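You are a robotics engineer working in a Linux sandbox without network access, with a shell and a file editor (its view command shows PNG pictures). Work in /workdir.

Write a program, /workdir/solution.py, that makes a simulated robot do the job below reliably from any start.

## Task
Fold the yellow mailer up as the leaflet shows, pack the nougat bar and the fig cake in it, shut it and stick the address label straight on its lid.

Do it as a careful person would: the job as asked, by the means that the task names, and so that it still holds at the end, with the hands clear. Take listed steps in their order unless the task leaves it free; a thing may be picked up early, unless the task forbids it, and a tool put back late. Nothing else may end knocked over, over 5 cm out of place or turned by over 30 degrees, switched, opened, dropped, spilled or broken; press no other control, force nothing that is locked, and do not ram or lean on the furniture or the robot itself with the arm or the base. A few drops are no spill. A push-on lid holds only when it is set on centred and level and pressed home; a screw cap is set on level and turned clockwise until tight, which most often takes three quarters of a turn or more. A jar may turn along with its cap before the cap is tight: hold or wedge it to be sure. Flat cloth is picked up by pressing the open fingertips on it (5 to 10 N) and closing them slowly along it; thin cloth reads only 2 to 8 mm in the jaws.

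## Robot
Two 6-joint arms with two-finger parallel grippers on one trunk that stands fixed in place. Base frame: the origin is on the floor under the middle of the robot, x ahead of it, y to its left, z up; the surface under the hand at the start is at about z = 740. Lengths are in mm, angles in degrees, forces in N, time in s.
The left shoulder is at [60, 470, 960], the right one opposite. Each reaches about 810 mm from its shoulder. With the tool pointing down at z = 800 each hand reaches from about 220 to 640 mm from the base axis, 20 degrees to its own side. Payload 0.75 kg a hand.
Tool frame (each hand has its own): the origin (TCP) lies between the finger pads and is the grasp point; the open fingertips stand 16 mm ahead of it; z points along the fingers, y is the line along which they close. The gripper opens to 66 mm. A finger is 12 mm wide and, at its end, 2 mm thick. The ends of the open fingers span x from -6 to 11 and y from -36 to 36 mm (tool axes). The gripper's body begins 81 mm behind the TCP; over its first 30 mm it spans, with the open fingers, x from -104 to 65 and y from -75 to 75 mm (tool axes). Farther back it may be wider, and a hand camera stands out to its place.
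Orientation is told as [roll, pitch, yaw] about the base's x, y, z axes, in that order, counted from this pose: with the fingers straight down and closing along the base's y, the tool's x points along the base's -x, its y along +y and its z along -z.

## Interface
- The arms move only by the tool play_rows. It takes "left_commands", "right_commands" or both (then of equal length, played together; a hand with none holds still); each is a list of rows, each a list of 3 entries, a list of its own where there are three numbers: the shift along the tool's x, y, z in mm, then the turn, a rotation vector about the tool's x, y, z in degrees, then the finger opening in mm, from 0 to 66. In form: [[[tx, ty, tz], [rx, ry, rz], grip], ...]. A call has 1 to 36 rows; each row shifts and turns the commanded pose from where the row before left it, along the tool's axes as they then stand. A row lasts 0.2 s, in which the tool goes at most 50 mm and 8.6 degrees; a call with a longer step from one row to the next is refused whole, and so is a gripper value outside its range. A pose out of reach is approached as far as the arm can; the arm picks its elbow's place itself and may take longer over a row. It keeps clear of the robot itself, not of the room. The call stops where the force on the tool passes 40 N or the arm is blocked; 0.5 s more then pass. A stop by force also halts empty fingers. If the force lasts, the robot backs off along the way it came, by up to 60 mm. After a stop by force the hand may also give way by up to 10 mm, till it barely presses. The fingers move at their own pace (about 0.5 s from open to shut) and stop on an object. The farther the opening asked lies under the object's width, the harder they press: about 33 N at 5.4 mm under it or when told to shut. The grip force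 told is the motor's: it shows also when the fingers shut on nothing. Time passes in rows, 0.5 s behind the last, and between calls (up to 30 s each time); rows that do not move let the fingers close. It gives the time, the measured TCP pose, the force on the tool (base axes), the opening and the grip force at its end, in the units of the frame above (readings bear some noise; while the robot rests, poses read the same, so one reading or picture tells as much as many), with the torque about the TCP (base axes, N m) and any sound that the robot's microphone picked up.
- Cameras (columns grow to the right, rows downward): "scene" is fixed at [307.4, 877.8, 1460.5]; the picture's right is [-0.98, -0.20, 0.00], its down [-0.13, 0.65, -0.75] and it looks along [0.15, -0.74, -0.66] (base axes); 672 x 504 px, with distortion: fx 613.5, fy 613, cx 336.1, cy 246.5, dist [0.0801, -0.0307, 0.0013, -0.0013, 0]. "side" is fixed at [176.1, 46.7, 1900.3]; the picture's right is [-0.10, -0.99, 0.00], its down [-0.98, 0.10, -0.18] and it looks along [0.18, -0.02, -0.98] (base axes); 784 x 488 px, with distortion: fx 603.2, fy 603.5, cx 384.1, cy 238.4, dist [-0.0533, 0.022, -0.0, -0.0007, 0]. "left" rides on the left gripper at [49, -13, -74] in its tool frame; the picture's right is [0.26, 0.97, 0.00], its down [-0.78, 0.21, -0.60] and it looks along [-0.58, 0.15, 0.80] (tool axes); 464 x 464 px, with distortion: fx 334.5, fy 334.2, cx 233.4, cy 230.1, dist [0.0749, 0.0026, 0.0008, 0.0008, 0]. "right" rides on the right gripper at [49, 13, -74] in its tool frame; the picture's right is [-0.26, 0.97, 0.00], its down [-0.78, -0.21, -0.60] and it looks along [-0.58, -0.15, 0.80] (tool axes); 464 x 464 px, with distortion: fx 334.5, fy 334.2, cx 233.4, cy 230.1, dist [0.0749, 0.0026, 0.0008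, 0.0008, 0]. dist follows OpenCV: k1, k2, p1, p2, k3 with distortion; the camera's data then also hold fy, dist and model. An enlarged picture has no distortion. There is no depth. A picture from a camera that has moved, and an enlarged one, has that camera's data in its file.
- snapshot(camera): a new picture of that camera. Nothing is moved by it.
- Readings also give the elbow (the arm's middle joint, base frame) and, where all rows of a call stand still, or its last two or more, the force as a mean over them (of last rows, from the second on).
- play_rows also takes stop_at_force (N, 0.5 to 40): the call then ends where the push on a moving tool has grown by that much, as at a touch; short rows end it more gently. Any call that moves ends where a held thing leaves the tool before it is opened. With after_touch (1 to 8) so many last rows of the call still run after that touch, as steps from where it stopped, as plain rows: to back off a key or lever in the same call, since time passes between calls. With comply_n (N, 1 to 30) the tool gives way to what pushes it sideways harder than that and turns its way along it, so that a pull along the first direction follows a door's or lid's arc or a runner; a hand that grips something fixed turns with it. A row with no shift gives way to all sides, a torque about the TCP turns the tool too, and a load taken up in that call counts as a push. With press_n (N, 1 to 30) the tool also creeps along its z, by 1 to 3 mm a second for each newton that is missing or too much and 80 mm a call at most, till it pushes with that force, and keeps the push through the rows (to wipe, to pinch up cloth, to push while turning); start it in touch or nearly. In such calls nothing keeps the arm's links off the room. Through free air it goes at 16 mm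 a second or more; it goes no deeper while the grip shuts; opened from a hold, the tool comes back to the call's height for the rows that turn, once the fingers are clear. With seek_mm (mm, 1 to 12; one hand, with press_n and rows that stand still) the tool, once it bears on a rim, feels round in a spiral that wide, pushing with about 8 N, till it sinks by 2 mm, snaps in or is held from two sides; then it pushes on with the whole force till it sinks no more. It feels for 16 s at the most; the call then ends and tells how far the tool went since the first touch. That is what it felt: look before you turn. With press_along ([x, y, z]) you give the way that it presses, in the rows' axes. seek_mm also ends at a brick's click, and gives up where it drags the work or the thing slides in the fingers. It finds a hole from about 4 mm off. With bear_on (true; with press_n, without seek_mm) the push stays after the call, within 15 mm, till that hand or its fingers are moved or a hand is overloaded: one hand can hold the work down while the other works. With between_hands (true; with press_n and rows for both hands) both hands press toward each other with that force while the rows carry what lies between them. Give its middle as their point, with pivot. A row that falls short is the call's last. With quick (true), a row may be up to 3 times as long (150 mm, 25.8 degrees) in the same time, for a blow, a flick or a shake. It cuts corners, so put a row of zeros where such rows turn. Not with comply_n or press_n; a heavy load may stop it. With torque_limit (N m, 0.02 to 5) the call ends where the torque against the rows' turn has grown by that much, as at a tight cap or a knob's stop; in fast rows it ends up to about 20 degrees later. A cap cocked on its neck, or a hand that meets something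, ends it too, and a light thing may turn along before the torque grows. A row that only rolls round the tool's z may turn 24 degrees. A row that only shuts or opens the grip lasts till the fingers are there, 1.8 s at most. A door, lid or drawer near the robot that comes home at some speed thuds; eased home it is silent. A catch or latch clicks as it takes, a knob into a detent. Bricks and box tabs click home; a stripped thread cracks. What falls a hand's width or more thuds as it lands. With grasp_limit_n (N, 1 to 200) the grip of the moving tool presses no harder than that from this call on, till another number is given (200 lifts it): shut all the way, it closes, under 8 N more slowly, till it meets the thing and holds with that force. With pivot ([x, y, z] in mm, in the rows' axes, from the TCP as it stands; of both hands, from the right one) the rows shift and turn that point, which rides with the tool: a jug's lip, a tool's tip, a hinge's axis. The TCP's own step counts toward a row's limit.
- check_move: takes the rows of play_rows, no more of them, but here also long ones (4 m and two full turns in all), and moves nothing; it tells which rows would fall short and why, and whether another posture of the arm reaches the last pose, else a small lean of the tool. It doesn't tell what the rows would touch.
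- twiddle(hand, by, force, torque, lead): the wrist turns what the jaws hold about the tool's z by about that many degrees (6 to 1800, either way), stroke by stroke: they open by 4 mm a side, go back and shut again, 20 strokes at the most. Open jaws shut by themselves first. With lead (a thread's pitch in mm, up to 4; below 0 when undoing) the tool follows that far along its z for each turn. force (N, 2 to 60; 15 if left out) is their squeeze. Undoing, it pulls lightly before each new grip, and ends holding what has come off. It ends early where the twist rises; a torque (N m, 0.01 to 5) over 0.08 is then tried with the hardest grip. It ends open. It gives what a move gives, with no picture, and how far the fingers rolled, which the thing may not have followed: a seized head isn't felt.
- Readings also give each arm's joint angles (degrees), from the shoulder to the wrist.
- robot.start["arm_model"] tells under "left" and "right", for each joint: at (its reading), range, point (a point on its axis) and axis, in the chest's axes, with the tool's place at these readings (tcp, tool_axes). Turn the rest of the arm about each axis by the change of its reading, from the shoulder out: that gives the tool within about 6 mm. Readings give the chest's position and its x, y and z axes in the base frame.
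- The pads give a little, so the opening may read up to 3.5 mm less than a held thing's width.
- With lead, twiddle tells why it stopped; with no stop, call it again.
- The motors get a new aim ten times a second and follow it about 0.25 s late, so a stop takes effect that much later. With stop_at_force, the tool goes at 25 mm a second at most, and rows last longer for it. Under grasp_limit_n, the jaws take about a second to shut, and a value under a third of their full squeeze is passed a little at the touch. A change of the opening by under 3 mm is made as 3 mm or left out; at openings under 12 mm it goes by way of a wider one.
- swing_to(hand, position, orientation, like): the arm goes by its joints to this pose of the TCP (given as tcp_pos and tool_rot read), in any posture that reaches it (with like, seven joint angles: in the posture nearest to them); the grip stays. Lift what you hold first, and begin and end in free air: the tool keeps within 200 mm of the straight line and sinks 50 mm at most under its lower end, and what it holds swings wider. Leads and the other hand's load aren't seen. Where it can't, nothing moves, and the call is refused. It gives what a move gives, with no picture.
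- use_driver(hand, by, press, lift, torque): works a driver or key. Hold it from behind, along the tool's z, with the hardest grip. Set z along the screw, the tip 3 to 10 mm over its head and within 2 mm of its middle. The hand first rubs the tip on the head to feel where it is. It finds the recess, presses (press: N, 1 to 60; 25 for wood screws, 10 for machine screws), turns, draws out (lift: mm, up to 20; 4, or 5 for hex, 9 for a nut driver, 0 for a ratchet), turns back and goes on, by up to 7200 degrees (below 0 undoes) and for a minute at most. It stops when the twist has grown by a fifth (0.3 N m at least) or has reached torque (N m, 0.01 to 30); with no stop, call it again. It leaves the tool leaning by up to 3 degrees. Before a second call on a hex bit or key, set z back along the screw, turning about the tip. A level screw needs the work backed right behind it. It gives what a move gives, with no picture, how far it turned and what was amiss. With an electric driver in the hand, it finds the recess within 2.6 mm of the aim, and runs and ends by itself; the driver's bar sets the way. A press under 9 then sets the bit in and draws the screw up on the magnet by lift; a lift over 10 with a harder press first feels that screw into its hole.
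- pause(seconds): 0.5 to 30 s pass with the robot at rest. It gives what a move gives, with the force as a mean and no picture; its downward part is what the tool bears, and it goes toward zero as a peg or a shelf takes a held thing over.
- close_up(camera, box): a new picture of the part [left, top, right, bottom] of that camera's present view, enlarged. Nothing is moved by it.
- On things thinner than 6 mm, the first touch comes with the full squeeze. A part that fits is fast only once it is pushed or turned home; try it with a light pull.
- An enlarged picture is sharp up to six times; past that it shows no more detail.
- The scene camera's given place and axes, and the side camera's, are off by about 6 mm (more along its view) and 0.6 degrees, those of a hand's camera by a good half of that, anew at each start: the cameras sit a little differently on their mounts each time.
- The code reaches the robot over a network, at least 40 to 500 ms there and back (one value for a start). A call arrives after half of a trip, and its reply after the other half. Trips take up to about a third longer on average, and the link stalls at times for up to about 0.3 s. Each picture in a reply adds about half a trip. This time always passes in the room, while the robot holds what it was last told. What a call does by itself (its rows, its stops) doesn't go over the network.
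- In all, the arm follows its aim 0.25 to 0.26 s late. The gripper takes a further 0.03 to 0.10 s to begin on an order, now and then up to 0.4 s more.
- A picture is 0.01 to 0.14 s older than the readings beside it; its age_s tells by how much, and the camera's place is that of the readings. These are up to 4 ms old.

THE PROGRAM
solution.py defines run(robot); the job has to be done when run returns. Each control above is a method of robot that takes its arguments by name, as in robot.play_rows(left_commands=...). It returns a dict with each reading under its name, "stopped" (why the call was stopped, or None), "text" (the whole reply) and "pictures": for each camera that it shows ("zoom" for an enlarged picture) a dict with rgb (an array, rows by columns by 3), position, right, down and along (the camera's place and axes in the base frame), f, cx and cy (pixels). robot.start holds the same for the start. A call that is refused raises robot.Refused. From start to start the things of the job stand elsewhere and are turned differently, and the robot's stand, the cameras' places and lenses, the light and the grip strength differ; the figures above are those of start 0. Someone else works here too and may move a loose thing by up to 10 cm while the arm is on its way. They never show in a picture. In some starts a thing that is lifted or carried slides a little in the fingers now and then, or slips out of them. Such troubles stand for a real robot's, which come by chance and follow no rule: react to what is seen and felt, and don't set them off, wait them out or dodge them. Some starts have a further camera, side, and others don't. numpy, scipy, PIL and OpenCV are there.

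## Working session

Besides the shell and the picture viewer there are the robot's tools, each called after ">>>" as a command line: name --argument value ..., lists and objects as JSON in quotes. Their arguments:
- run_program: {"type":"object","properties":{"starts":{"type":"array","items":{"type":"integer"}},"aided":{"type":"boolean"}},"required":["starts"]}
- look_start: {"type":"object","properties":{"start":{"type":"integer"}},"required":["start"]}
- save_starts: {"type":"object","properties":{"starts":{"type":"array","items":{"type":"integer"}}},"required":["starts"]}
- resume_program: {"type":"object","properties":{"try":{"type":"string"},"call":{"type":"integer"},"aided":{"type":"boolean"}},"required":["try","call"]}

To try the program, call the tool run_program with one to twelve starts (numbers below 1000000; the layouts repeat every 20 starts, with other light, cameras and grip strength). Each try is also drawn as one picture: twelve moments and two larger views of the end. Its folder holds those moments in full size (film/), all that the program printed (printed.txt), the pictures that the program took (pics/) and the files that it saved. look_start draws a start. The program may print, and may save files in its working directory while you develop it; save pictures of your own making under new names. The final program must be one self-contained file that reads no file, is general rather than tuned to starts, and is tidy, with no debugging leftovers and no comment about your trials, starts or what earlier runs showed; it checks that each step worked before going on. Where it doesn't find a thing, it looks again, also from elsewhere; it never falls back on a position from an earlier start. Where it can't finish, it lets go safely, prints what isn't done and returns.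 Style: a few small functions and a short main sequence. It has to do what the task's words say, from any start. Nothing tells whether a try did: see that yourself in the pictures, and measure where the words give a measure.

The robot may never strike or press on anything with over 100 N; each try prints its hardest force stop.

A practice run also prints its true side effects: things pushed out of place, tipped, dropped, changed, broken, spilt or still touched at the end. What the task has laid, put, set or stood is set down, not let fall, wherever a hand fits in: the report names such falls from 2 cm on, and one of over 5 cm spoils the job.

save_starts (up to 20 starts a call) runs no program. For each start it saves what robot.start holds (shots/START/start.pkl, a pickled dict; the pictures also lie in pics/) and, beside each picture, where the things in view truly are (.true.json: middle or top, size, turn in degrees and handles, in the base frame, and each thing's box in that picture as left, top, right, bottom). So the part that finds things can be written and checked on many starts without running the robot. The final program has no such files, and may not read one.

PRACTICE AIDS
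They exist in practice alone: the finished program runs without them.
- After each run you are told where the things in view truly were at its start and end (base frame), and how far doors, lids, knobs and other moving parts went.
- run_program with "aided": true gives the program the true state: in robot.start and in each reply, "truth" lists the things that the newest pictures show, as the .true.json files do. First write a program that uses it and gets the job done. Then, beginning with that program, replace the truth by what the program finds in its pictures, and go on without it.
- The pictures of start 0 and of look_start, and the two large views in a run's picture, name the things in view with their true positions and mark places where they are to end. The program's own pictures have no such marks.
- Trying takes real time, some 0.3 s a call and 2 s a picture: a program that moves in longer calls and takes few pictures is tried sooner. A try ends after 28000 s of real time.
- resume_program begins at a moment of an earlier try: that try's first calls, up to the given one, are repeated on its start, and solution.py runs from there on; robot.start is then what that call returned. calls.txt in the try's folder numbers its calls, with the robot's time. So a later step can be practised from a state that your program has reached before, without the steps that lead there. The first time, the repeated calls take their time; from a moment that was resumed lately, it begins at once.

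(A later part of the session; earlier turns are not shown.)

```bash
cd /workdir && cat dev/task.py
```

```text
TIP=np.array([2.5,0,14.5])
EX,EY,EZ=np.eye(3)
HAND={1:'right',-1:'left'}
def shift(*p): return T(p,np.eye(3))
def tip(p,R,y=0):
    """tool pose with the fingertips' middle, or a point y beside it, at p"""
    return T(np.array(p,float)-R@(TIP+[0,y,0]),R)
def lean(tilt,az,roll=0):
    """fingers point down, leaning by tilt toward azimuth az; roll 0: they close in the leaning plane"""
    return Rz(az)@Ry(-tilt)@frame(-EZ,y=EX)@Rz(roll)
def polar(r,th,off=0): c,s=np.cos(np.radians(th)),np.sin(np.radians(th)); return np.array([r*c+off*s,0,r*s-off*c])
def ramp(tilt,skew=0): return Ry(tilt)@frame(-EZ,y=EX)@Ry(skew)
def pinch(x,y,heading,cam):
    """tool pose that takes the flat blank by its faces at x, y"""
    return tip([x,y,THICK/2],frame(Rz(heading)@EX,x=cam*Rz(heading)@EY))
def span(a,b,step): return np.linspace(a,b,int(abs(b-a)/step+.99)+1)[1:] if a!=b else [b]
class Box:
    def __init__(s,B): s.B=B; s.ang={n:0. for n in PANELS}
    def panel(s,n): return s.B@panel_frames(s.ang)[n]
class Side:
    """the mailer as one hand sees it: that hand's end is +x, so that one set of moves serves both"""
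    def __init__(s,box,sign): s.box=box; s.sign=sign; s.S=np.diag([sign,1,1,1.]); s.near=HAND[sign]; s.far=HAND[-sign]
    def name(s,n): return n if n in PANELS else n+'RL'[s.sign<0]
    def __getitem__(s,n): return s.box.ang[s.name(n)]
    def __setitem__(s,n,v): s.box.ang[s.name(n)]=float(v)
    def panel(s,n): return s.S@panel_frames(s.box.ang)[s.name(n)]@s.S
    def crease(s,n,along=0):
        """frame on a crease: x out along the unfolded panel, z the way it folds"""
        par,pt,ax,_=PANELS[n if n in PANELS else n+'R']; ax=np.array([*ax,0.]); par=par.rstrip('R')
        return s.panel(par)@T(np.array([*pt,THICK/2])+np.abs(ax)*along,np.c_[np.cross(EZ,ax),-ax,EZ])
    def world(s,M): return s.box.B@s.S@M@np.diag([1,s.sign,1,1.])
    def local(s,M): return np.linalg.inv(s.box.B@s.S)@M@np.diag([1,s.sign,1,1.])
    def put(s,M,w,F=(0,0,0)): return s.world(M),w,(s.box.B@s.S)[:3,:3]@F
def clamp(a,h,w=0): a.go(wait=3,**{h:(None,w,a.load[h])})
def back_off(a,h,d,w=None,**k): a.go(**{h:(a.aim(h)@shift(0,0,-d),a.grip[h] if w is None else w)},**k)
def raise_front(a,v):
    box=v.box; L,Hd=v.near,v.far; X=30; W=30
    H=v.crease('front',X); u=H[:3,0]
    hold=lambda z,F=0*EZ,y=8:v.put(tip([X,y,z],lean(31,0,90)),0,F)
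    def corner(p,tilt,skew,yaw,w=W):
        R=Rz(yaw)@ramp(tilt,skew); return H@T(p-R@[-3,w/2,14.5],R)
    stand=lambda r,z,F=0*EZ:v.put(corner(np.array([r,0,z-1.4]),5,2,-8),W,F)
    def arc(k):
        th,r,N,Tn,tilt,skew,yaw,w=k; v['front']=th
        return {L:v.put(corner(polar(r,th,1.4),tilt,skew,yaw,w),w,H[:3,:3]@polar(-N,th,-Tn)),Hd:hold(3,(2+.6*N)*u-20*EZ,2)}
    a.go(joint=True,step=40,**{Hd:hold(35),L:stand(64.5,35)})
    a.go(**{Hd:hold(10),L:stand(64.5,8)}); a.settle(*HANDS,tries=2)
    a.go(step=4,**{Hd:[hold(3),hold(3,-20*EZ)],L:[stand(64.5,0),stand(64.5,0,-8*EZ)]}); tr(a,'down')
    a.go(step=3,**{Hd:[hold(3,6*u-20*EZ),hold(3,6*u-20*EZ,-1.5)]}); tr(a,'drag')
    box.B=box.B@shift(*u*5)
    a.go(**{L:stand(59.5,0,-18*u-2*EZ),Hd:hold(3,13*u-20*EZ,2)}); tr(a,'load')
    a.follow(box,arc,[(3,59.5,18,1,5,2,-8,W),(6,59.5,18,2,5,2,-8,W),(6,59.5,18,1,5,-22,-8,W),(6,59.5,18,1,15,-22,12,W)],step=8,turn=4); tr(a,'rolled')
    a.follow(box,arc,[(15,59.5,12,4,22,-22,12,W),(22,59.5,8,6,22,-22,12,W),(30,59,8,6,22,-22,12,W),(40,58,6,6,22,-22,12,W),(50,56,5,6,22,-22,12,W),(60,52,4,6,22,-15,6,W),(72,45,0,6,18,-10,0,W)],step=8,turn=4); tr(a,'pushed')
    look(a,box)
    a.follow(box,arc,[(72,r,0,4,18,-10,0,w) for r,w in ((45,20),(34,12),(34,6),(34,2.8))],step=6)
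    clamp(a,L); tr(a,'pinched')
    a.go(**{Hd:hold(12)}); back_off(a,Hd,130); a.go(joint=True,step=40,**{Hd:(PARK[Hd],66)})
    look(a,box); return Grip(a,v,'front')
class Grip:
    def __init__(s,a,v,n):
        s.v=v; s.n=n; s.G=np.linalg.inv(v.panel(n))@v.local(a.at(v.near))
    def update(s,a):
        """the mailer, flat on the table, is where this hand has got to"""
        A,M=s.pose(),a.at(s.v.near); B=s.v.box.B; turn=logR(M[:3,:3]@A[:3,:3].T)[2]
        s.v.box.B=shift(*(M-A)[:2,3],0)@about(A[:3,3],Rz(turn))@B
    def renew(s,a): s.G=np.linalg.inv(s.v.panel(s.n))@s.v.local(a.aim(s.v.near))
    def pose(s): return s.v.world(s.v.panel(s.n)@s.G)
def carry(a,box,grips,B=None,press=0,step=12,turn=4,wait=0,**ang):
    """moves the mailer to B and its creases to the given angles; the hands that pinch it go along"""
    B0=box.B; B=B0 if B is None else B; old={n:box.ang[n] for n in ang}
    d,r=gap(B0,B); N=max(1,int(max(d/step,(r+max([0]+[abs(ang[n]-old[n]) for n in ang]))/turn)+.99))
    def at(t):
        box.B=blend(B0,B,t); box.ang.update({n:old[n]+(ang[n]-old[n])*t for n in ang})
        return {g.v.near:(g.pose(),0,-press*EZ) for g in grips}
    a.follow(box,at,np.arange(1,N+1)/N,step=40,wait=wait)
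def tipped(B,deg,lift=0):
    c=np.array([0,-59,0.]); return shift(0,0,lift)@B@T(c-Rx(deg)@c,Rx(deg))
def about(c,R): return T(np.array(c,float)-R@c,R)
def sloped(B,dy,dz,deg,roll=0): return B@about([-62,0,0],Ry(-roll))@shift(0,dy,dz)@about([0,59,0],Rx(-deg))
def crease_front(a,box,g,flat):
    carry(a,box,[g],front=90,press=7); tr(a,90)
    carry(a,box,[g],shift(-45,0,0)@flat,front=100,press=3); tr(a,'moved')
    carry(a,box,[g],front=144,press=8,wait=1); tr(a,'over')
    carry(a,box,[g],front=95,press=3); tr(a,'back')
def raise_back(a,v,gf,flat):
    """v.near takes the back wall while the other hand holds the mailer up by its front wall"""
    box=v.box; h=v.near
    for t in (8,16,25,37): carry(a,box,[gf],sloped(shift(0,-t*1.1,0)@flat,-t*2.3,225.5*np.sin(np.radians(t)),t,t*.4),front=np.interp(t,[0,37],[90,58]),step=20,turn=6)
    tr(a,'tipped'); look(a,box,hung=gf)
    v['back']=15; M=shift(0,0,-6)@v.panel('back')@pinch(80,89,214,1); v['back']=0
    a.go(joint=True,step=40,**{h:v.put(shift(0,0,30)@M@shift(0,0,-80),60)})
    a.go(**{h:[v.put(M@shift(0,0,-70),60),v.put(M,60)]},step=15); a.settle(h); tr(a,'around')
    v['back']=15; g=Grip(a,v,'back'); g.G=pinch(80,89,214,1); a.go(wait=3,**{h:(g.pose(),0)}); tr(a,'shut')
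    carry(a,box,[gf,g],sloped(shift(0,-10,0)@flat,-55,85,15,5),front=75,back=45); tr(a,'half')
    carry(a,box,[gf,g],flat,front=92,back=80,press=3); tr(a,'down')
    clamp(a,v.far,24); back_off(a,v.far,60); a.go(joint=True,step=40,**{v.far:PARK[v.far]}); tr(a,'alone')
    carry(a,box,[g],back=108,press=8,wait=1); tr(a,'over')
    carry(a,box,[g],back=91,press=3); carry(a,box,[g],shift(65,0,0)@flat,press=3); carry(a,box,[g],press=12,wait=1); tr(a,'back'); look(a,box)
    return Grip(a,v,'back')
def finger(p,R,w,way):
    """tool pose with the tip of the finger that lies toward way at p"""
    return tip(p,R,w/2*np.sign(R[:,1]@way))
def press_front(a,v,g):
    h=v.near; g.update(a); H=v.crease('front',25); R=lean(20,90,90)
    def at(th):
        v['front']=th; return {h:v.put(tip(xf(H,polar(46,th,np.interp(th,[70,120,170],[9,6,3]))),R),0)}
    M,w,_=at(55)[h]
    a.go(joint=True,step=40,**{h:(shift(0,0,60)@M,w)}); a.go(step=15,**{h:M}); tr(a,'behind')
    a.follow(v.box,at,span(55,182,8),wait=1); tr(a,'flat')
    a.follow(v.box,at,span(182,70,6)); v['front']=90; a.go(**{h:shift(0,0,60)@a.aim(h)}); tr(a,'front free')
def fold_ear(a,v,g,n,far=146):
    if g.n=='back' and not NEW: return fold_ear_old(a,v,g,n,far)
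    h=v.near; e=1 if n=='bear' else -1; look(a,v.box); g.renew(a); t=np.radians(v['back' if e>0 else 'front']); F=np.diag([1,e,1])
    def at(th):
        v[n]=np.clip(th,0,178); by=lambda *y:np.interp(th,[0,60,90,160],y); z=by(21,22,23,23)
        R=Rz(e*by(5,-2,-6,-18 if e>0 else -9))@Ry(by(52,55,58,62))@frame(-EZ,x=EX)
        p=[95,59-THICK/2+z*np.cos(t),z]+Rz(-th)@[by(42,41,40,37),by(10,5,5,4),0]
        return {h:v.put(tip(F@p,R),0)}
    M,w,_=at(-18)[h]
    a.go(joint=True,step=40,**{h:(shift(0,0,75)@M@shift(0,0,-35),w)}); a.go(step=15,**{h:[shift(0,0,20)@M@shift(0,0,-15),M]}); tr(a,'behind')
    a.follow(v.box,at,span(-18,far,8),wait=1); tr(a,'ear in')
    a.follow(v.box,at,span(far,72,6)); v[n]=80; back_off(a,h,30); a.go(**{h:shift(0,0,60)@a.aim(h)}); tr(a,'ear free')
NEW=False
def fold_ear_old(a,v,g,n,far=146):
    h=v.near; e=1 if n=='bear' else -1; g.update(a) if g.n=='back' else (look(a,v.box),g.renew(a)); t=np.radians(v['back' if e>0 else 'front']); F=np.diag([1,e,1])
    def at(th):
        v[n]=np.clip(th,0,178); wall=np.pi/2+(t-np.pi/2)*np.interp(th,[0,60,120,170],[1,.5,.5,1.3])
        R=Rz(e*np.interp(th,[0,90,160],[5,-6,-18]))@Ry(60)@frame(-EZ,x=EX); z=np.interp(th,[0,90],[19,23])
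        p=[95,59-THICK/2+z*np.cos(wall),z]+Rz(-th)@[np.interp(th,[0,90,160],[42,40,36]),np.interp(th,[0,30,60,90,120,160],[10,6,5,5,5,4]),0]
        return {h:v.put(tip(F@p,R),0)}
    M,w,_=at(-18)[h]
    a.go(joint=True,step=40,**{h:(shift(0,0,50)@M@shift(0,0,-70),w)}); a.go(step=15,**{h:[M@shift(0,0,-40),M]}); tr(a,'behind')
    a.follow(v.box,at,span(-18,far,8),wait=1); tr(a,'ear in')
    a.follow(v.box,at,span(far,66,6)); v[n]=80; back_off(a,h,60); a.go(**{h:shift(0,0,40)@a.aim(h)}); tr(a,'ear free')
def fold_side(a,v,g):
    """g is the other hand's hold on the mailer"""
    box=v.box; look(a,box); g.renew(a); h=v.near; B=box.B; loose=['back'] if g.n=='back' else []
    tool=lambda ts,tf:Ry(ts)@Rx(tf)@frame(-EZ,x=-EY)
    W=lambda M:B@v.S@M@np.diag([1,v.sign,1,1.])
    R=tool(42,0); Y=36
    if loose:
        carry(a,box,[g],tipped(B,20),press=2,wait=1,**{n:76 for n in loose}); tr(a,'tipped')
        a.go(joint=True,step=40,**{h:(W(tip([260,Y,80],R)),0)})
        a.go(step=12,**{h:[W(tip([238,Y,4],R)),W(tip([212,Y,4],R))]}); tr(a,'at edge')
        a.go(step=8,**{h:W(tip([210,Y,32],R))})
        carry(a,box,[g],B,press=12,**{n:80 for n in loose}); tr(a,'lowered'); look(a,box); g.renew(a)
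        k=(14,7,48,Y,42,0,0,0)
    else:
        carry(a,box,[g],shift(0,0,42)@B@about([-v.sign*100,0,0],Ry(-v.sign*12)),press=2,wait=1); tr(a,'tipped'); Y=0
        a.go(joint=True,step=40,**{h:(W(tip([245,Y,140],R)),0)})
        a.go(step=12,**{h:[W(tip([228,Y,72],R)),W(tip([182,Y,72],R))]}); tr(a,'at edge')
        carry(a,box,[g],B,press=12); tr(a,'lowered'); look(a,box); g.renew(a)
        k=(38,12,28,Y,42,0,0,0)
    def at(k):
        th,phi,r,Y,ts,tf,yaw,w=k; v['outer']=th; v['top']=np.interp(phi,[0,28,95,180],[0,14,78,90]); v['inner']=phi-v['top']
        return {h:v.put(tip(xf(v.panel('inner'),[164+r,Y,-1.5]),Ry(ts)@Rx(tf)@Rz(-yaw)@tool(0,0),-w/2),w)}
    def move(tag,*keys):
        a.follow(box,at,between(keys,[5,6,4,6,6,6,7,6]),wait=1); tr(a,tag); a.snap(v.far); return keys[-1]
    k=move('half',k,*[(25,12,40,Y-8,42,0,0,0)]*len(loose),(60,14,17,-6,48,0,0,0)); look(a,box); g.renew(a)
    carry(a,box,[g],press=12,**{n:89 for n in loose}); tr(a,'wall'); look(a,box)
    k=move('up',k,(78,24,19,-34,30,8,-30,0),(90,44,20,-34,6,12,-92,0)); look(a,box)
    k=move('over',k,(90,48,20,-34,4,12,-92,66),(90,52,20,-34,4,36,-92,66)); v['front']=90
    k=move('upright',k,(90,66,20,-34,4,42,-92,33))
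    k=move('flat',k,(90,118,20,-34,4,32,-92,28))
    k=move('locked',k,(90,150,20,-34,0,22,-92,26))
    k=move('swung',k,(90,150,20,-34,0,15,-92,56),(90,150,20,-32,4,12,-140,56),(90,150,20,-30,10,10,-180,45))
    look(a,box,'topL'); g.renew(a)
    k=move('deep',k,(90,138,32,-30,8,8,-180,52),(90,140,45,-30,6,6,-180,52)); look(a,box,'topL')
    k=move('rolled',k,(90,160,46,-28,3,4,-180,27)); look(a,box,'topL')
    k=move('home',k,(90,170,46,-26,0,2,-180,17)); look(a,box,'topL')
    if loose:
        k=move('home',k,(90,180,46,-25,0,2,-180,9)); look(a,box,'topL')
        clamp(a,h); tr(a,'squeezed'); a.snap(v.far)
    else:
        rock=lambda ts,X:v.put(tip([X,-26,17],Ry(ts)@Rx(2)@Rz(180)@tool(0,0)),0)
        for ts,X in ((3,91),(6,92),(9,93),(12,94),(0,95)):
            a.go(turn=2,wait=1,**{h:rock(ts,X)}); look(a,box,'topR'); tr(a,'rock %d'%ts)
    clamp(a,h,30); tr(a,'open'); back_off(a,h,70)
def between(keys,steps):
    keys=np.array(keys,float); out=[]
    for A,B in zip(keys,keys[1:]):
        n=max(1,int(np.max(np.abs(B-A)/steps)+.99)); out+=[A+(B-A)*j/n for j in range(1,n+1)]
    return out
def take_wall(a,v):
    """v.near takes hold of its finished side wall"""
    h=v.near; R=Rx(6)@frame(-EZ,x=EY); at=lambda z:tip([94.8,-20,z],R)
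    a.go(joint=True,step=40,**{h:v.put(at(100),30)}); a.go(step=15,**{h:v.put(at(18),30)}); a.settle(h); clamp(a,h); tr(a,'holds wall')
    return Grip(a,v,'outer')
def let_go(a,h,w,d):
    a.go(**{h:(None,0)}); clamp(a,h,w); back_off(a,h,d); a.go(**{h:shift(0,0,60)@a.aim(h)}); a.go(joint=True,step=40,**{h:(PARK[h],66)})
def press_top(a,v):
    h=v.near; at=lambda z,f=0:v.put(tip([92,-15,z],frame(-EZ,x=EY)),0,-f*EZ)
    a.go(**{h:at(75)}); a.go(**{h:at(68)}); a.settle(h); a.go(step=4,wait=1,**{h:[at(62),at(62,18)]}); tr(a,'pressed'); note(a.r.get('heard')); a.go(**{h:at(100)})
def fold_wing(a,v,g):
    h=v.near; look(a,v.box,'lid'); g.renew(a); R=Ry(68)@frame(-EZ,x=EX); v['lid']=0
    def at(th):
        v['wing']=max(th,0); p=xf(v.panel('lid'),[87,180,THICK/2])+Rz(-th)@[38,np.interp(th,[0,40,90,135],[8,4,3,1.5]),0]
        w=np.clip(v.panel('lid')[1,3]*0+64-p[1],8,66) if th>30 else 20
        return {h:v.put(finger(p,R,w,-EY),w)}
    M,w,_=at(-20)[h]
    a.go(joint=True,step=40,**{h:(shift(0,0,40)@M@shift(0,0,-50),w)}); a.go(step=15,**{h:M}); tr(a,'behind')
    a.follow(v.box,at,span(-20,90,8),wait=1); look(a,v.box,'lid',v.name('wing'),keep=1); tr(a,'wing 90')
    a.follow(v.box,at,span(90,140,8),wait=1); look(a,v.box,'lid',v.name('wing'),keep=1); tr(a,'wing 140')
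    a.follow(v.box,at,span(140,172,8)); clamp(a,h); look(a,v.box,'lid',v.name('wing'),keep=1); tr(a,'wing flat')
    a.follow(v.box,at,span(172,75,8)); v['wing']=90; back_off(a,h,50); look(a,v.box,'lid',v.name('wing')); tr(a,'wing free')
def pin_down(a,v):
    """v.near lets go of its wall and holds the mailer down by the wall's top"""
    h=v.near; at=lambda X,z,f=0:v.put(tip([X,0,z],Ry(45)@frame(-EZ,x=-EY)),0,-f*EZ)
    a.go(**{h:(None,0)}); clamp(a,h,24); back_off(a,h,70); a.go(**{h:v.world(shift(90,-30,30)@v.local(a.aim(h)))}); a.go(joint=True,step=40,**{h:at(170,100)}); look(a,v.box); a.go(**{h:at(100,80)})
    a.go(**{h:at(95,68)}); a.settle(h); a.go(step=4,**{h:[at(95,62),at(95,62,18)]}); tr(a,'pinned')
def crease_tuck(a,v):
    box=v.box; h=v.near; look(a,box,'lid','tuck'); g=Grip(a,v,'tuck'); g.G=pinch(71,255,172,-1); M=g.pose()
    a.go(joint=True,step=40,**{h:(M@shift(0,0,-60),30)}); a.go(step=15,**{h:M}); a.settle(h); clamp(a,h); tr(a,'tuck held')
    carry(a,box,[g],tuck=104,lid=0,turn=6,wait=1); look(a,box,'lid','tuck',keep=1); tr(a,'creased')
    carry(a,box,[g],tuck=62,lid=0,turn=6); clamp(a,h,16); back_off(a,h,50); look(a,box,'lid','tuck'); tr(a,'tuck free')
def shut_lid(a,v):
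    box=v.box; h=v.near; back_off(a,h,40)
    def at(k):
        v['lid'],v['tuck'],r,tilt,off,f,slack=k; R=Rx(tilt)@Ry(15)@frame(-EZ,x=EX); L=v.panel('lid')
        A=xf(v.panel('tuck'),[0,232.5+r,-1-off]); d=Rx(tilt)@EY
        w=(xf(L,[0,0,-1])-A)@L[:3,2]/(d@L[:3,2]); w=min(66,max(w+slack,1.8*slack))
        return {h:v.put(finger(A,R,w,-EY),w,-f*L[:3,1])}
    def move(*keys):
        for k in between(keys,[5,9,9,9,30,9,8]): a.go(**at(k)); a.trim(h); tr(a,'step %d %d'%tuple(k[:2]))
        return k
    k=(v['lid'],v['tuck'],33,5,15,0,25); M,w,_=at(k)[h]; U=v.local(M); a.go(joint=True,step=40,**{h:v.put(shift(150,0,30)@U,w)}); a.go(**{h:[v.world(shift(0,0,25)@U),M]})
    k=move(k,(*k[:4],0,0,20),(18,78,33,5,0,4,10),(42,103,33,5,0,5,0),(55,110,33,14,0,5,0),(64,110,32,20,0,5,0)); a.snap(v.far)
    k=move(k,(72,106,30,24,0,5,0)); a.snap('scene'); a.bias[h]*=0
    def at(th,f):
        v['lid']=th; return {h:v.put(finger(xf(v.panel('lid'),[0,196,-1]),Rx(20)@Ry(15)@frame(-EZ,x=EX),66,EY),66,-f*EZ)}
    a.go(wait=1,**at(72,4)); look(a,box,'lid','tuck',keep=1); tr(a,'opened')
    a.follow(box,lambda th:at(th,8),span(72,90,3)); a.go(wait=1,**at(90,15)); look(a,box,'lid','tuck',keep=1); tr(a,'shut'); note(a.r.get('heard'))
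    a.go(**{h:shift(0,0,70)@a.aim(h)}); back_off(a,v.far,50); look(a,box,'lid','tuck','wingL','wingR'); tr(a,'alone'); a.go(joint=True,step=40,**PARK)
```

```bash
cd /workdir && cat dev/bot.py dev/sense.py
```

```text
def blend(A,B,t): return T(A[:3,3]+(B[:3,3]-A[:3,3])*t,A[:3,:3]@rv(logR(A[:3,:3].T@B[:3,:3])*t))
def gap(A,B): return np.linalg.norm(A[:3,3]-B[:3,3]),np.linalg.norm(logR(A[:3,:3].T@B[:3,:3]))
KP=np.array([2.8,3.6,6.5,1.,2.2,.25])
class Fail(Exception): pass
class Arms:
    def __init__(s,robot,rig):
        s.robot=robot; s.rig=rig; s.r=robot.start; s.log=[]; s.calls=0; s.strict=False; s.dry=False; s.moved=[]
        s.q={h:s.read(h) for h in HANDS}      # where the joints are meant to be
        s.sent={h:s.q[h].copy() for h in HANDS}  # what the motors were told
        s.grip={h:s.r[h+'_width'] for h in HANDS}
        s.lag={h:np.array([[.2,.85,.4,.3,.35,.3],[-.2,-1.45,-.55,-.3,-.45,-.3]]) for h in HANDS}
        s.way={h:np.zeros(6) for h in HANDS}; s.bias={h:np.zeros(6) for h in HANDS}; s.load={h:np.zeros(3) for h in HANDS}
    def told(s,h): return T(s.r[h+'_tcp_pos'],rpy2R(s.r[h+'_tool_rot']))
    def read(s,h):
        q=q6(s.r[h+'_joint angles']).astype(float); M=s.told(h); W=np.array([1,1,1,2,2,2.])
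        J=jac(h,q); J[:3]*=np.pi/180; e=diff(M,fk(h,q),M[:3,3])
        return q+np.linalg.lstsq(np.r_[J*W[:,None],np.eye(6)*2],np.r_[e*W,np.zeros(6)],rcond=None)[0]
    def at(s,h): return s.rig.tool(h,s.read(h))
    def aim(s,h): return s.rig.tool(h,s.q[h])
    def force(s,h): return np.array(s.r.get(h+'_mean force',s.r[h+'_force']))
    def send(s,Q,**k):
        """Q: hand -> [(motor angles, grip)] one per row"""
        n=len(next(iter(Q.values()))); i=0
        while i<n:
            rows={h:[] for h in Q}; last={h:s.sent[h] for h in Q}; index=[]
            while i<n:
                A={h:fk(h,last[h]) for h in Q}; B={h:fk(h,Q[h][i][0]) for h in Q}
                m=max(1,*[int(np.ceil(max(np.array(gap(A[h],B[h]))/[49,8.5]))) for h in Q])
                if index and len(index)+m>36: break
                for h in Q:
                    for j in range(m):
                        D=np.linalg.inv(blend(A[h],B[h],j/m))@blend(A[h],B[h],(j+1)/m)
                        rows[h].append([D[:3,3].tolist(),logR(D[:3,:3]).tolist(),float(Q[h][i][1])])
                    last[h]=Q[h][i][0]
                index+=[i]*m; i+=1
            s.r=s.robot.play_rows(**{h+'_commands':v for h,v in rows.items()},**k); s.calls+=1
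            for h in Q: s.sent[h]=last[h]; s.grip[h]=Q[h][i-1][1]
            why=s.r['stopped'] or ''
            if why:
                for h in HANDS:
                    Q.setdefault(h,[(s.sent[h],s.grip[h])]*n); s.sent[h]=s.read(h)
            if hasattr(s.robot,'cmd') and not s.robot.live:
                for h in HANDS: s.sent[h]=ik(h,s.robot.cmd[h],s.sent[h])
            if 'left the tool' in why:
                note('let go',s.calls,why[:32]); i=index[int(why.split('row ')[1].split()[0])-1]
            elif why or 'short' in s.r['text']:
                print('STOP',s.calls,why,[l for l in s.r['text'].split('\n') if 'short' in l])
                for h in Q: s.q[h]=s.read(h); s.sent[h]=s.q[h].copy(); s.load[h]=np.zeros(3)
                if s.strict: raise Fail('stopped')
                return False
        return True
    def run(s,Q,wait=0,**k):
        """Q: hand -> [(joint angles, grip)]; adds the lead that friction needs"""
        out={}; s.moved=list(Q)
        for h,P in Q.items():
            out[h]=[]; prev=s.q[h]
            for q,g,F in P+[P[-1]]*wait:
                if (q<QLO).any() or (q>QHI).any(): raise Fail('joint limit %s %s'%(h,q.round()))
                s.way[h]=np.clip(s.way[h]+(q-prev)/.25,-1,1); prev=q; w=s.way[h]
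                out[h].append((q+s.bias[h]+s.lag[h][0]*(1+w)/2+s.lag[h][1]*(1-w)/2+jac(h,q)[:3].T@F/1000/KP,g)); s.load[h]=F
            s.q[h]=prev
        return s.send(out,**k)
    def plan(s,h,M,near):
        q=s.rig.joints(h,M,near)
        if q is None: raise Fail('out of reach %s %s'%(h,M[:3,3].round()))
        return q
    def go(s,step=25,turn=7,wait=0,kw={},joint=False,**tg):
        W={}
        for h,v in tg.items():
            g=s.grip[h]; W[h]=[(s.aim(h),g,s.load[h])]
            for w in (v if isinstance(v,list) else [v]):
                F=np.zeros(3)
                if isinstance(w,tuple):
                    if len(w)>2: F=np.array(w[2],float)
                    w,g=w[:2]
                W[h].append((W[h][-1][0] if w is None else w,g,F))
        n=max(len(w) for w in W.values())
        for w in W.values(): w+=[w[-1]]*(n-len(w))
        Q={h:[] for h in W}; q={h:s.q[h] for h in W}; s.rowsof=[]
        for i in range(1,n):
            k=max(1,*[int(np.ceil(max(np.array(gap(w[i-1][0],w[i][0]))/[step,turn])-1e-3)) for w in W.values()],*[int(np.linalg.norm(w[i][2]-w[i-1][2])/6+.99) for w in W.values()])
            if joint:
                end={h:s.plan(h,w[i][0],None) for h,w in W.items()}
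                k=max(k,*[int(np.abs(end[h]-q[h]).max()/turn) for h in W])
            s.rowsof+=[i-1]*k
            for h,w in W.items():
                q0=q[h]
                for j in range(1,k+1):
                    q[h]=q0+(end[h]-q0)*j/k if joint else s.plan(h,blend(w[i-1][0],w[i][0],j/k),q[h])
                    Q[h].append((q[h],w[i][1],w[i-1][2]+(w[i][2]-w[i-1][2])*j/k))
        return s.run(Q,wait,**kw)
    def follow(s,box,fn,values,**k):
        W={}; s.states=[]
        for v in values:
            for h,w in fn(v).items(): W.setdefault(h,[]).append(w)
            s.states.append((box.B.copy(),dict(box.ang)))
        return s.go(**W,**k)
    def settle(s,*hands,tol=1.2,tries=4):
        for _ in range(tries):
            Q={}
            for h in hands:
                e=s.q[h]-s.read(h)
                if np.linalg.norm(s.at(h)[:3,3]-s.aim(h)[:3,3])<tol: continue
                t=s.sent[h]+e
                for j in range(6):
                    if abs(e[j])>.12 and e[j]*s.way[h][j]<=0:
                        s.way[h][j]=np.sign(e[j]); t[j]=s.q[h][j]+s.lag[h][int(e[j]<0),j]*.8
                Q[h]=[(t,s.grip[h])]
            if not Q: break
            s.send(Q)
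    def trim(s,h,gain=.5): s.bias[h]+=gain*(s.q[h]-s.read(h))
    def show(s,h,tag=''):
        M=s.at(h); C=s.aim(h)
        note(tag,h[0],'#',s.calls,'aim',C[:3,3].round(1),'err',(M[:3,3]-C[:3,3]).round(1),'rot',logR(M[:3,:3]@C[:3,:3].T).round(1),'F',s.force(h),'w',s.r[h+'_width'],s.r[h+'_gripper_force'])
    def keep(s,cam,r,tag):
        s.calls+=1; p=next(iter(r['pictures'].values()))
        s.log.append(dict(tag=tag,cam=cam,pic=p,r={k:v for k,v in s.r.items() if k not in('pictures','text')},truth=r.get('truth'),q={h:s.read(h) for h in HANDS},call=s.calls))
        if 'truth' in r: s.r['truth']=r['truth']
        return p
    def snap(s,cam,tag=''): return s.keep(cam,s.robot.snapshot(camera=cam),tag)
    def zoom(s,cam,P,tag='',margin=10):
        c=Cam(s.robot.start['pictures'][cam],s.rig.fixed.get(cam)); uv=c.project(P)
        lo=np.maximum(uv.min(0)-margin,0); hi=np.minimum(uv.max(0)+margin,[c.w,c.h])
        return s.keep(cam,s.robot.close_up(camera=cam,box=[*lo.tolist(),*hi.tolist()]),tag)
NOTES=open('notes.txt','w')
def note(*a): print(*a,file=NOTES,flush=True)
np.set_printoptions(precision=1,suppress=True,linewidth=200)
def tilted(h,tilt,az,roll):
    """tool leaning by tilt toward az (0: away from its shoulder), roll as the last joint's"""
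    sg=SIDE[h]; d=Rz(sg*(az-58))@[1.,0,0]; z=np.cos(np.radians(tilt))*np.array([0,0,-1])+np.sin(np.radians(tilt))*d
    return frame(z,x=-d-[0,0,.3])@Rz(-sg*roll)
PARK={h:T([330,SIDE[h]*400,1000],tilted(h,0,0,-60)) for h in HANDS}
def calibrate(robot):
    fixed=[n for n in robot.start['pictures'] if n not in HANDS]
    blank,score=find_blank([Cam(robot.start['pictures'][n]) for n in fixed])
    rig=Rig(robot.start,blank); a=Arms(robot,rig)
    a.go(joint=True,step=40,**PARK)
    B=box_pose(*blank); pts=xf(B,np.c_[EP,0*EP[:,0]])
    for n in fixed:
        i=rig.add_fixed(n,a.zoom(n,pts)); note(n,i['n'],i['all'],i['rms'],i['x'],i['sd'])
    mid=xf(B,[0,50,0])
    for h in HANDS:
        sg=SIDE[h]
        for k,(tilt,az,roll,dist) in enumerate(VIEWS):
            R=tilted(h,tilt,az,roll); look=R@[-.58,.15*sg,.8]
            p=mid-look*dist-R@[49,-13*sg,-74]; p[0]=np.clip(p[0],280,520); p[2]=max(p[2],830)
            while True:
                q=ik(h,T(p,R))
                if q is not None and q[1]<62 and q[2]>30: break
                p+=unit([60-p[0],sg*470-p[1],0])*10
            a.go(joint=True,step=40,wait=1,**{h:T(p,R)}); a.show(h); 
            i=rig.add_view(h,a.read(h),a.told(h),a.snap(h)); note('  ',a.q[h],i['n'],i['all'],i['x'],i['sd'])
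            if k==1: rig.solve()
        a.go(joint=True,step=40,**{h:PARK[h]})
    r=rig.solve(); note('blank',rig.blank,r.cost,rig.arm)
    return rig,a
VIEWS=[(0,0,-30,380),(10,0,-100,340),(35,0,-125,300),(35,-50,-70,300),(-15,0,10,300),(40,55,70,300),(15,0,100,340),(30,0,150,260)]
from scipy.optimize import least_squares
def find_blank(cams,px=5.):
    """coarse pose of the flat blank from the fixed cameras"""
    X,Y=np.meshgrid(np.arange(-150,950,px),np.arange(-550,650,px),indexing='ij')
    P=np.stack([X,Y,0*X+TABLE+THICK],-1); vote=np.zeros(X.shape,np.float32)
    for c in cams:
        uv=c.project(P); C=sample(cv2.GaussianBlur(c.rgb,(0,0),1),uv).astype(np.float32)
        seen=(uv>0).all(-1)&(uv[...,0]<c.w)&(uv[...,1]<c.h)
        vote+=seen*((yellowness(C)>.24)*1.-((C[...,1]>C[...,0]*1.25)&(C[...,1]>35)))
    best=(-1e9,); k=int(310/px)
    for yaw in range(0,360,3):
        t=np.zeros((2*k+1,2*k+1),np.float32)
        for v in PANELS.values():
            q=np.array(v[3])@Rz(yaw)[:2,:2].T/px+k
            cv2.fillPoly(t,[np.round(q[:,::-1]*16).astype(np.int32)],1,shift=4)
        m=cv2.matchTemplate(vote,t,cv2.TM_CCORR); i,j=np.unravel_index(m.argmax(),m.shape)
        if m[i,j]>best[0]: best=(m[i,j],X[i+k,j+k],Y[i+k,j+k],yaw)
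    return np.array(best[1:],float),best[0]*px*px
def sag(h,q):
    M,P,A=chain(h,q); pts=[(P[1]+P[2])/2,(P[2]+P[3])/2,P[3]+M[:3,2]*85]
    return np.array([sum(np.cross(p-P[j],[0,0,-.0085])@A[j] for p in pts[k:]) for j,k in enumerate((0,0,1,2,2,2))])
ARM_SD=np.r_[1.5,1.5,1.5,4,2,3, 0,.08,.08,.2,.3,0, 6,6,6,.5,.5,.5, 3,3,3,.35,.35,.35]
def diff(A,B,c):
    E=A@np.linalg.inv(B); return np.r_[xf(E,c)-c,logR(E[:3,:3])]
def pose6(x): return T(x[:3],rv(x[3:6]))
class Rig:
    """where the hands and cameras truly are, given their readings"""
    def __init__(s,start,blank):
        s.arm={h:np.zeros(24) for h in HANDS}; s.blank=blank
        s.fixed={n:Cam(p).told for n,p in start['pictures'].items() if n not in HANDS}; s.told=dict(s.fixed)
        s.views=[]; s.fixed_views=[]
    def tool(s,h,q,x=None,g=None):
        x=s.arm[h] if x is None else x
        g=sag(h,q) if g is None else g
        return nudge(fk(h,q+x[:6]+x[6:12]*g),x[12:18],np.array([350,0,800.]))
    def joints(s,h,M,near=None):
        N=M
        for _ in range(4):
            q=ik(h,N,near)
            if q is None: return None
            near=q; N=N@np.linalg.inv(s.tool(h,q))@M
        return ik(h,N,near)
    def camera(s,h,q,mount,x=None,g=None):
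        x=s.arm[h] if x is None else x
        return s.tool(h,q,x,g)@nudge(mount,x[18:24])
    def solve(s):
        def res(y):
            B=box_pose(*y[:3]); o=[y[3:27],y[27:51]]; x={'left':y[3:27]*ARM_SD,'right':y[27:51]*ARM_SD}
            for h,q,g,mount,rel,c,W in s.views:
                o.append(W@diff(np.linalg.inv(B)@s.camera(h,q,mount,x[h],g),rel,c))
            for n,rel in s.fixed_views:
                o.append(diff(B@rel,s.told[n],s.told[n][:3,3])/[8,8,10,.6,.6,.6])
            return np.concatenate(o)
        y=np.r_[s.blank,s.arm['left']/(ARM_SD+1e-9),s.arm['right']/(ARM_SD+1e-9)]
        r=least_squares(res,y,loss='soft_l1',f_scale=2,max_nfev=12); y=r.x
        s.blank=y[:3]; s.arm={'left':y[3:27]*ARM_SD,'right':y[27:51]*ARM_SD}
        for n,rel in s.fixed_views: s.fixed[n]=box_pose(*y[:3])@rel
        return r
    def add_fixed(s,n,pic):
        c=Cam(pic); B=box_pose(*s.blank); k=c.f[0]/600
        pose,i=fit_camera(c,B,s.fixed[n],reaches=(12*k,8*k,5,3,3),sig=(20,1.5),pivot=B[:3,3])
        s.fixed_views.append((n,np.linalg.inv(B)@pose)); return i
    def add_view(s,h,q,M,pic):
        c=Cam(pic); mount=np.linalg.inv(M)@c.told; B=box_pose(*s.blank); Bi=np.linalg.inv(B)
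        pose,i=fit_camera(c,B,s.camera(h,q,mount),pivot=M[:3,3],reaches=(30,20,10,5,3),sig=(20,5))
        if i['n']>40 and i['n']>.8*i['all']:
            A=np.kron(np.eye(2),Bi[:3,:3]); cov=A@i['cov']@A.T+np.diag([.5,.5,.5,.1,.1,.1])**2
            s.views.append((h,q,sag(h,q),mount,Bi@pose,xf(Bi,M[:3,3]),np.linalg.cholesky(np.linalg.inv(cov)).T))
        return i
```

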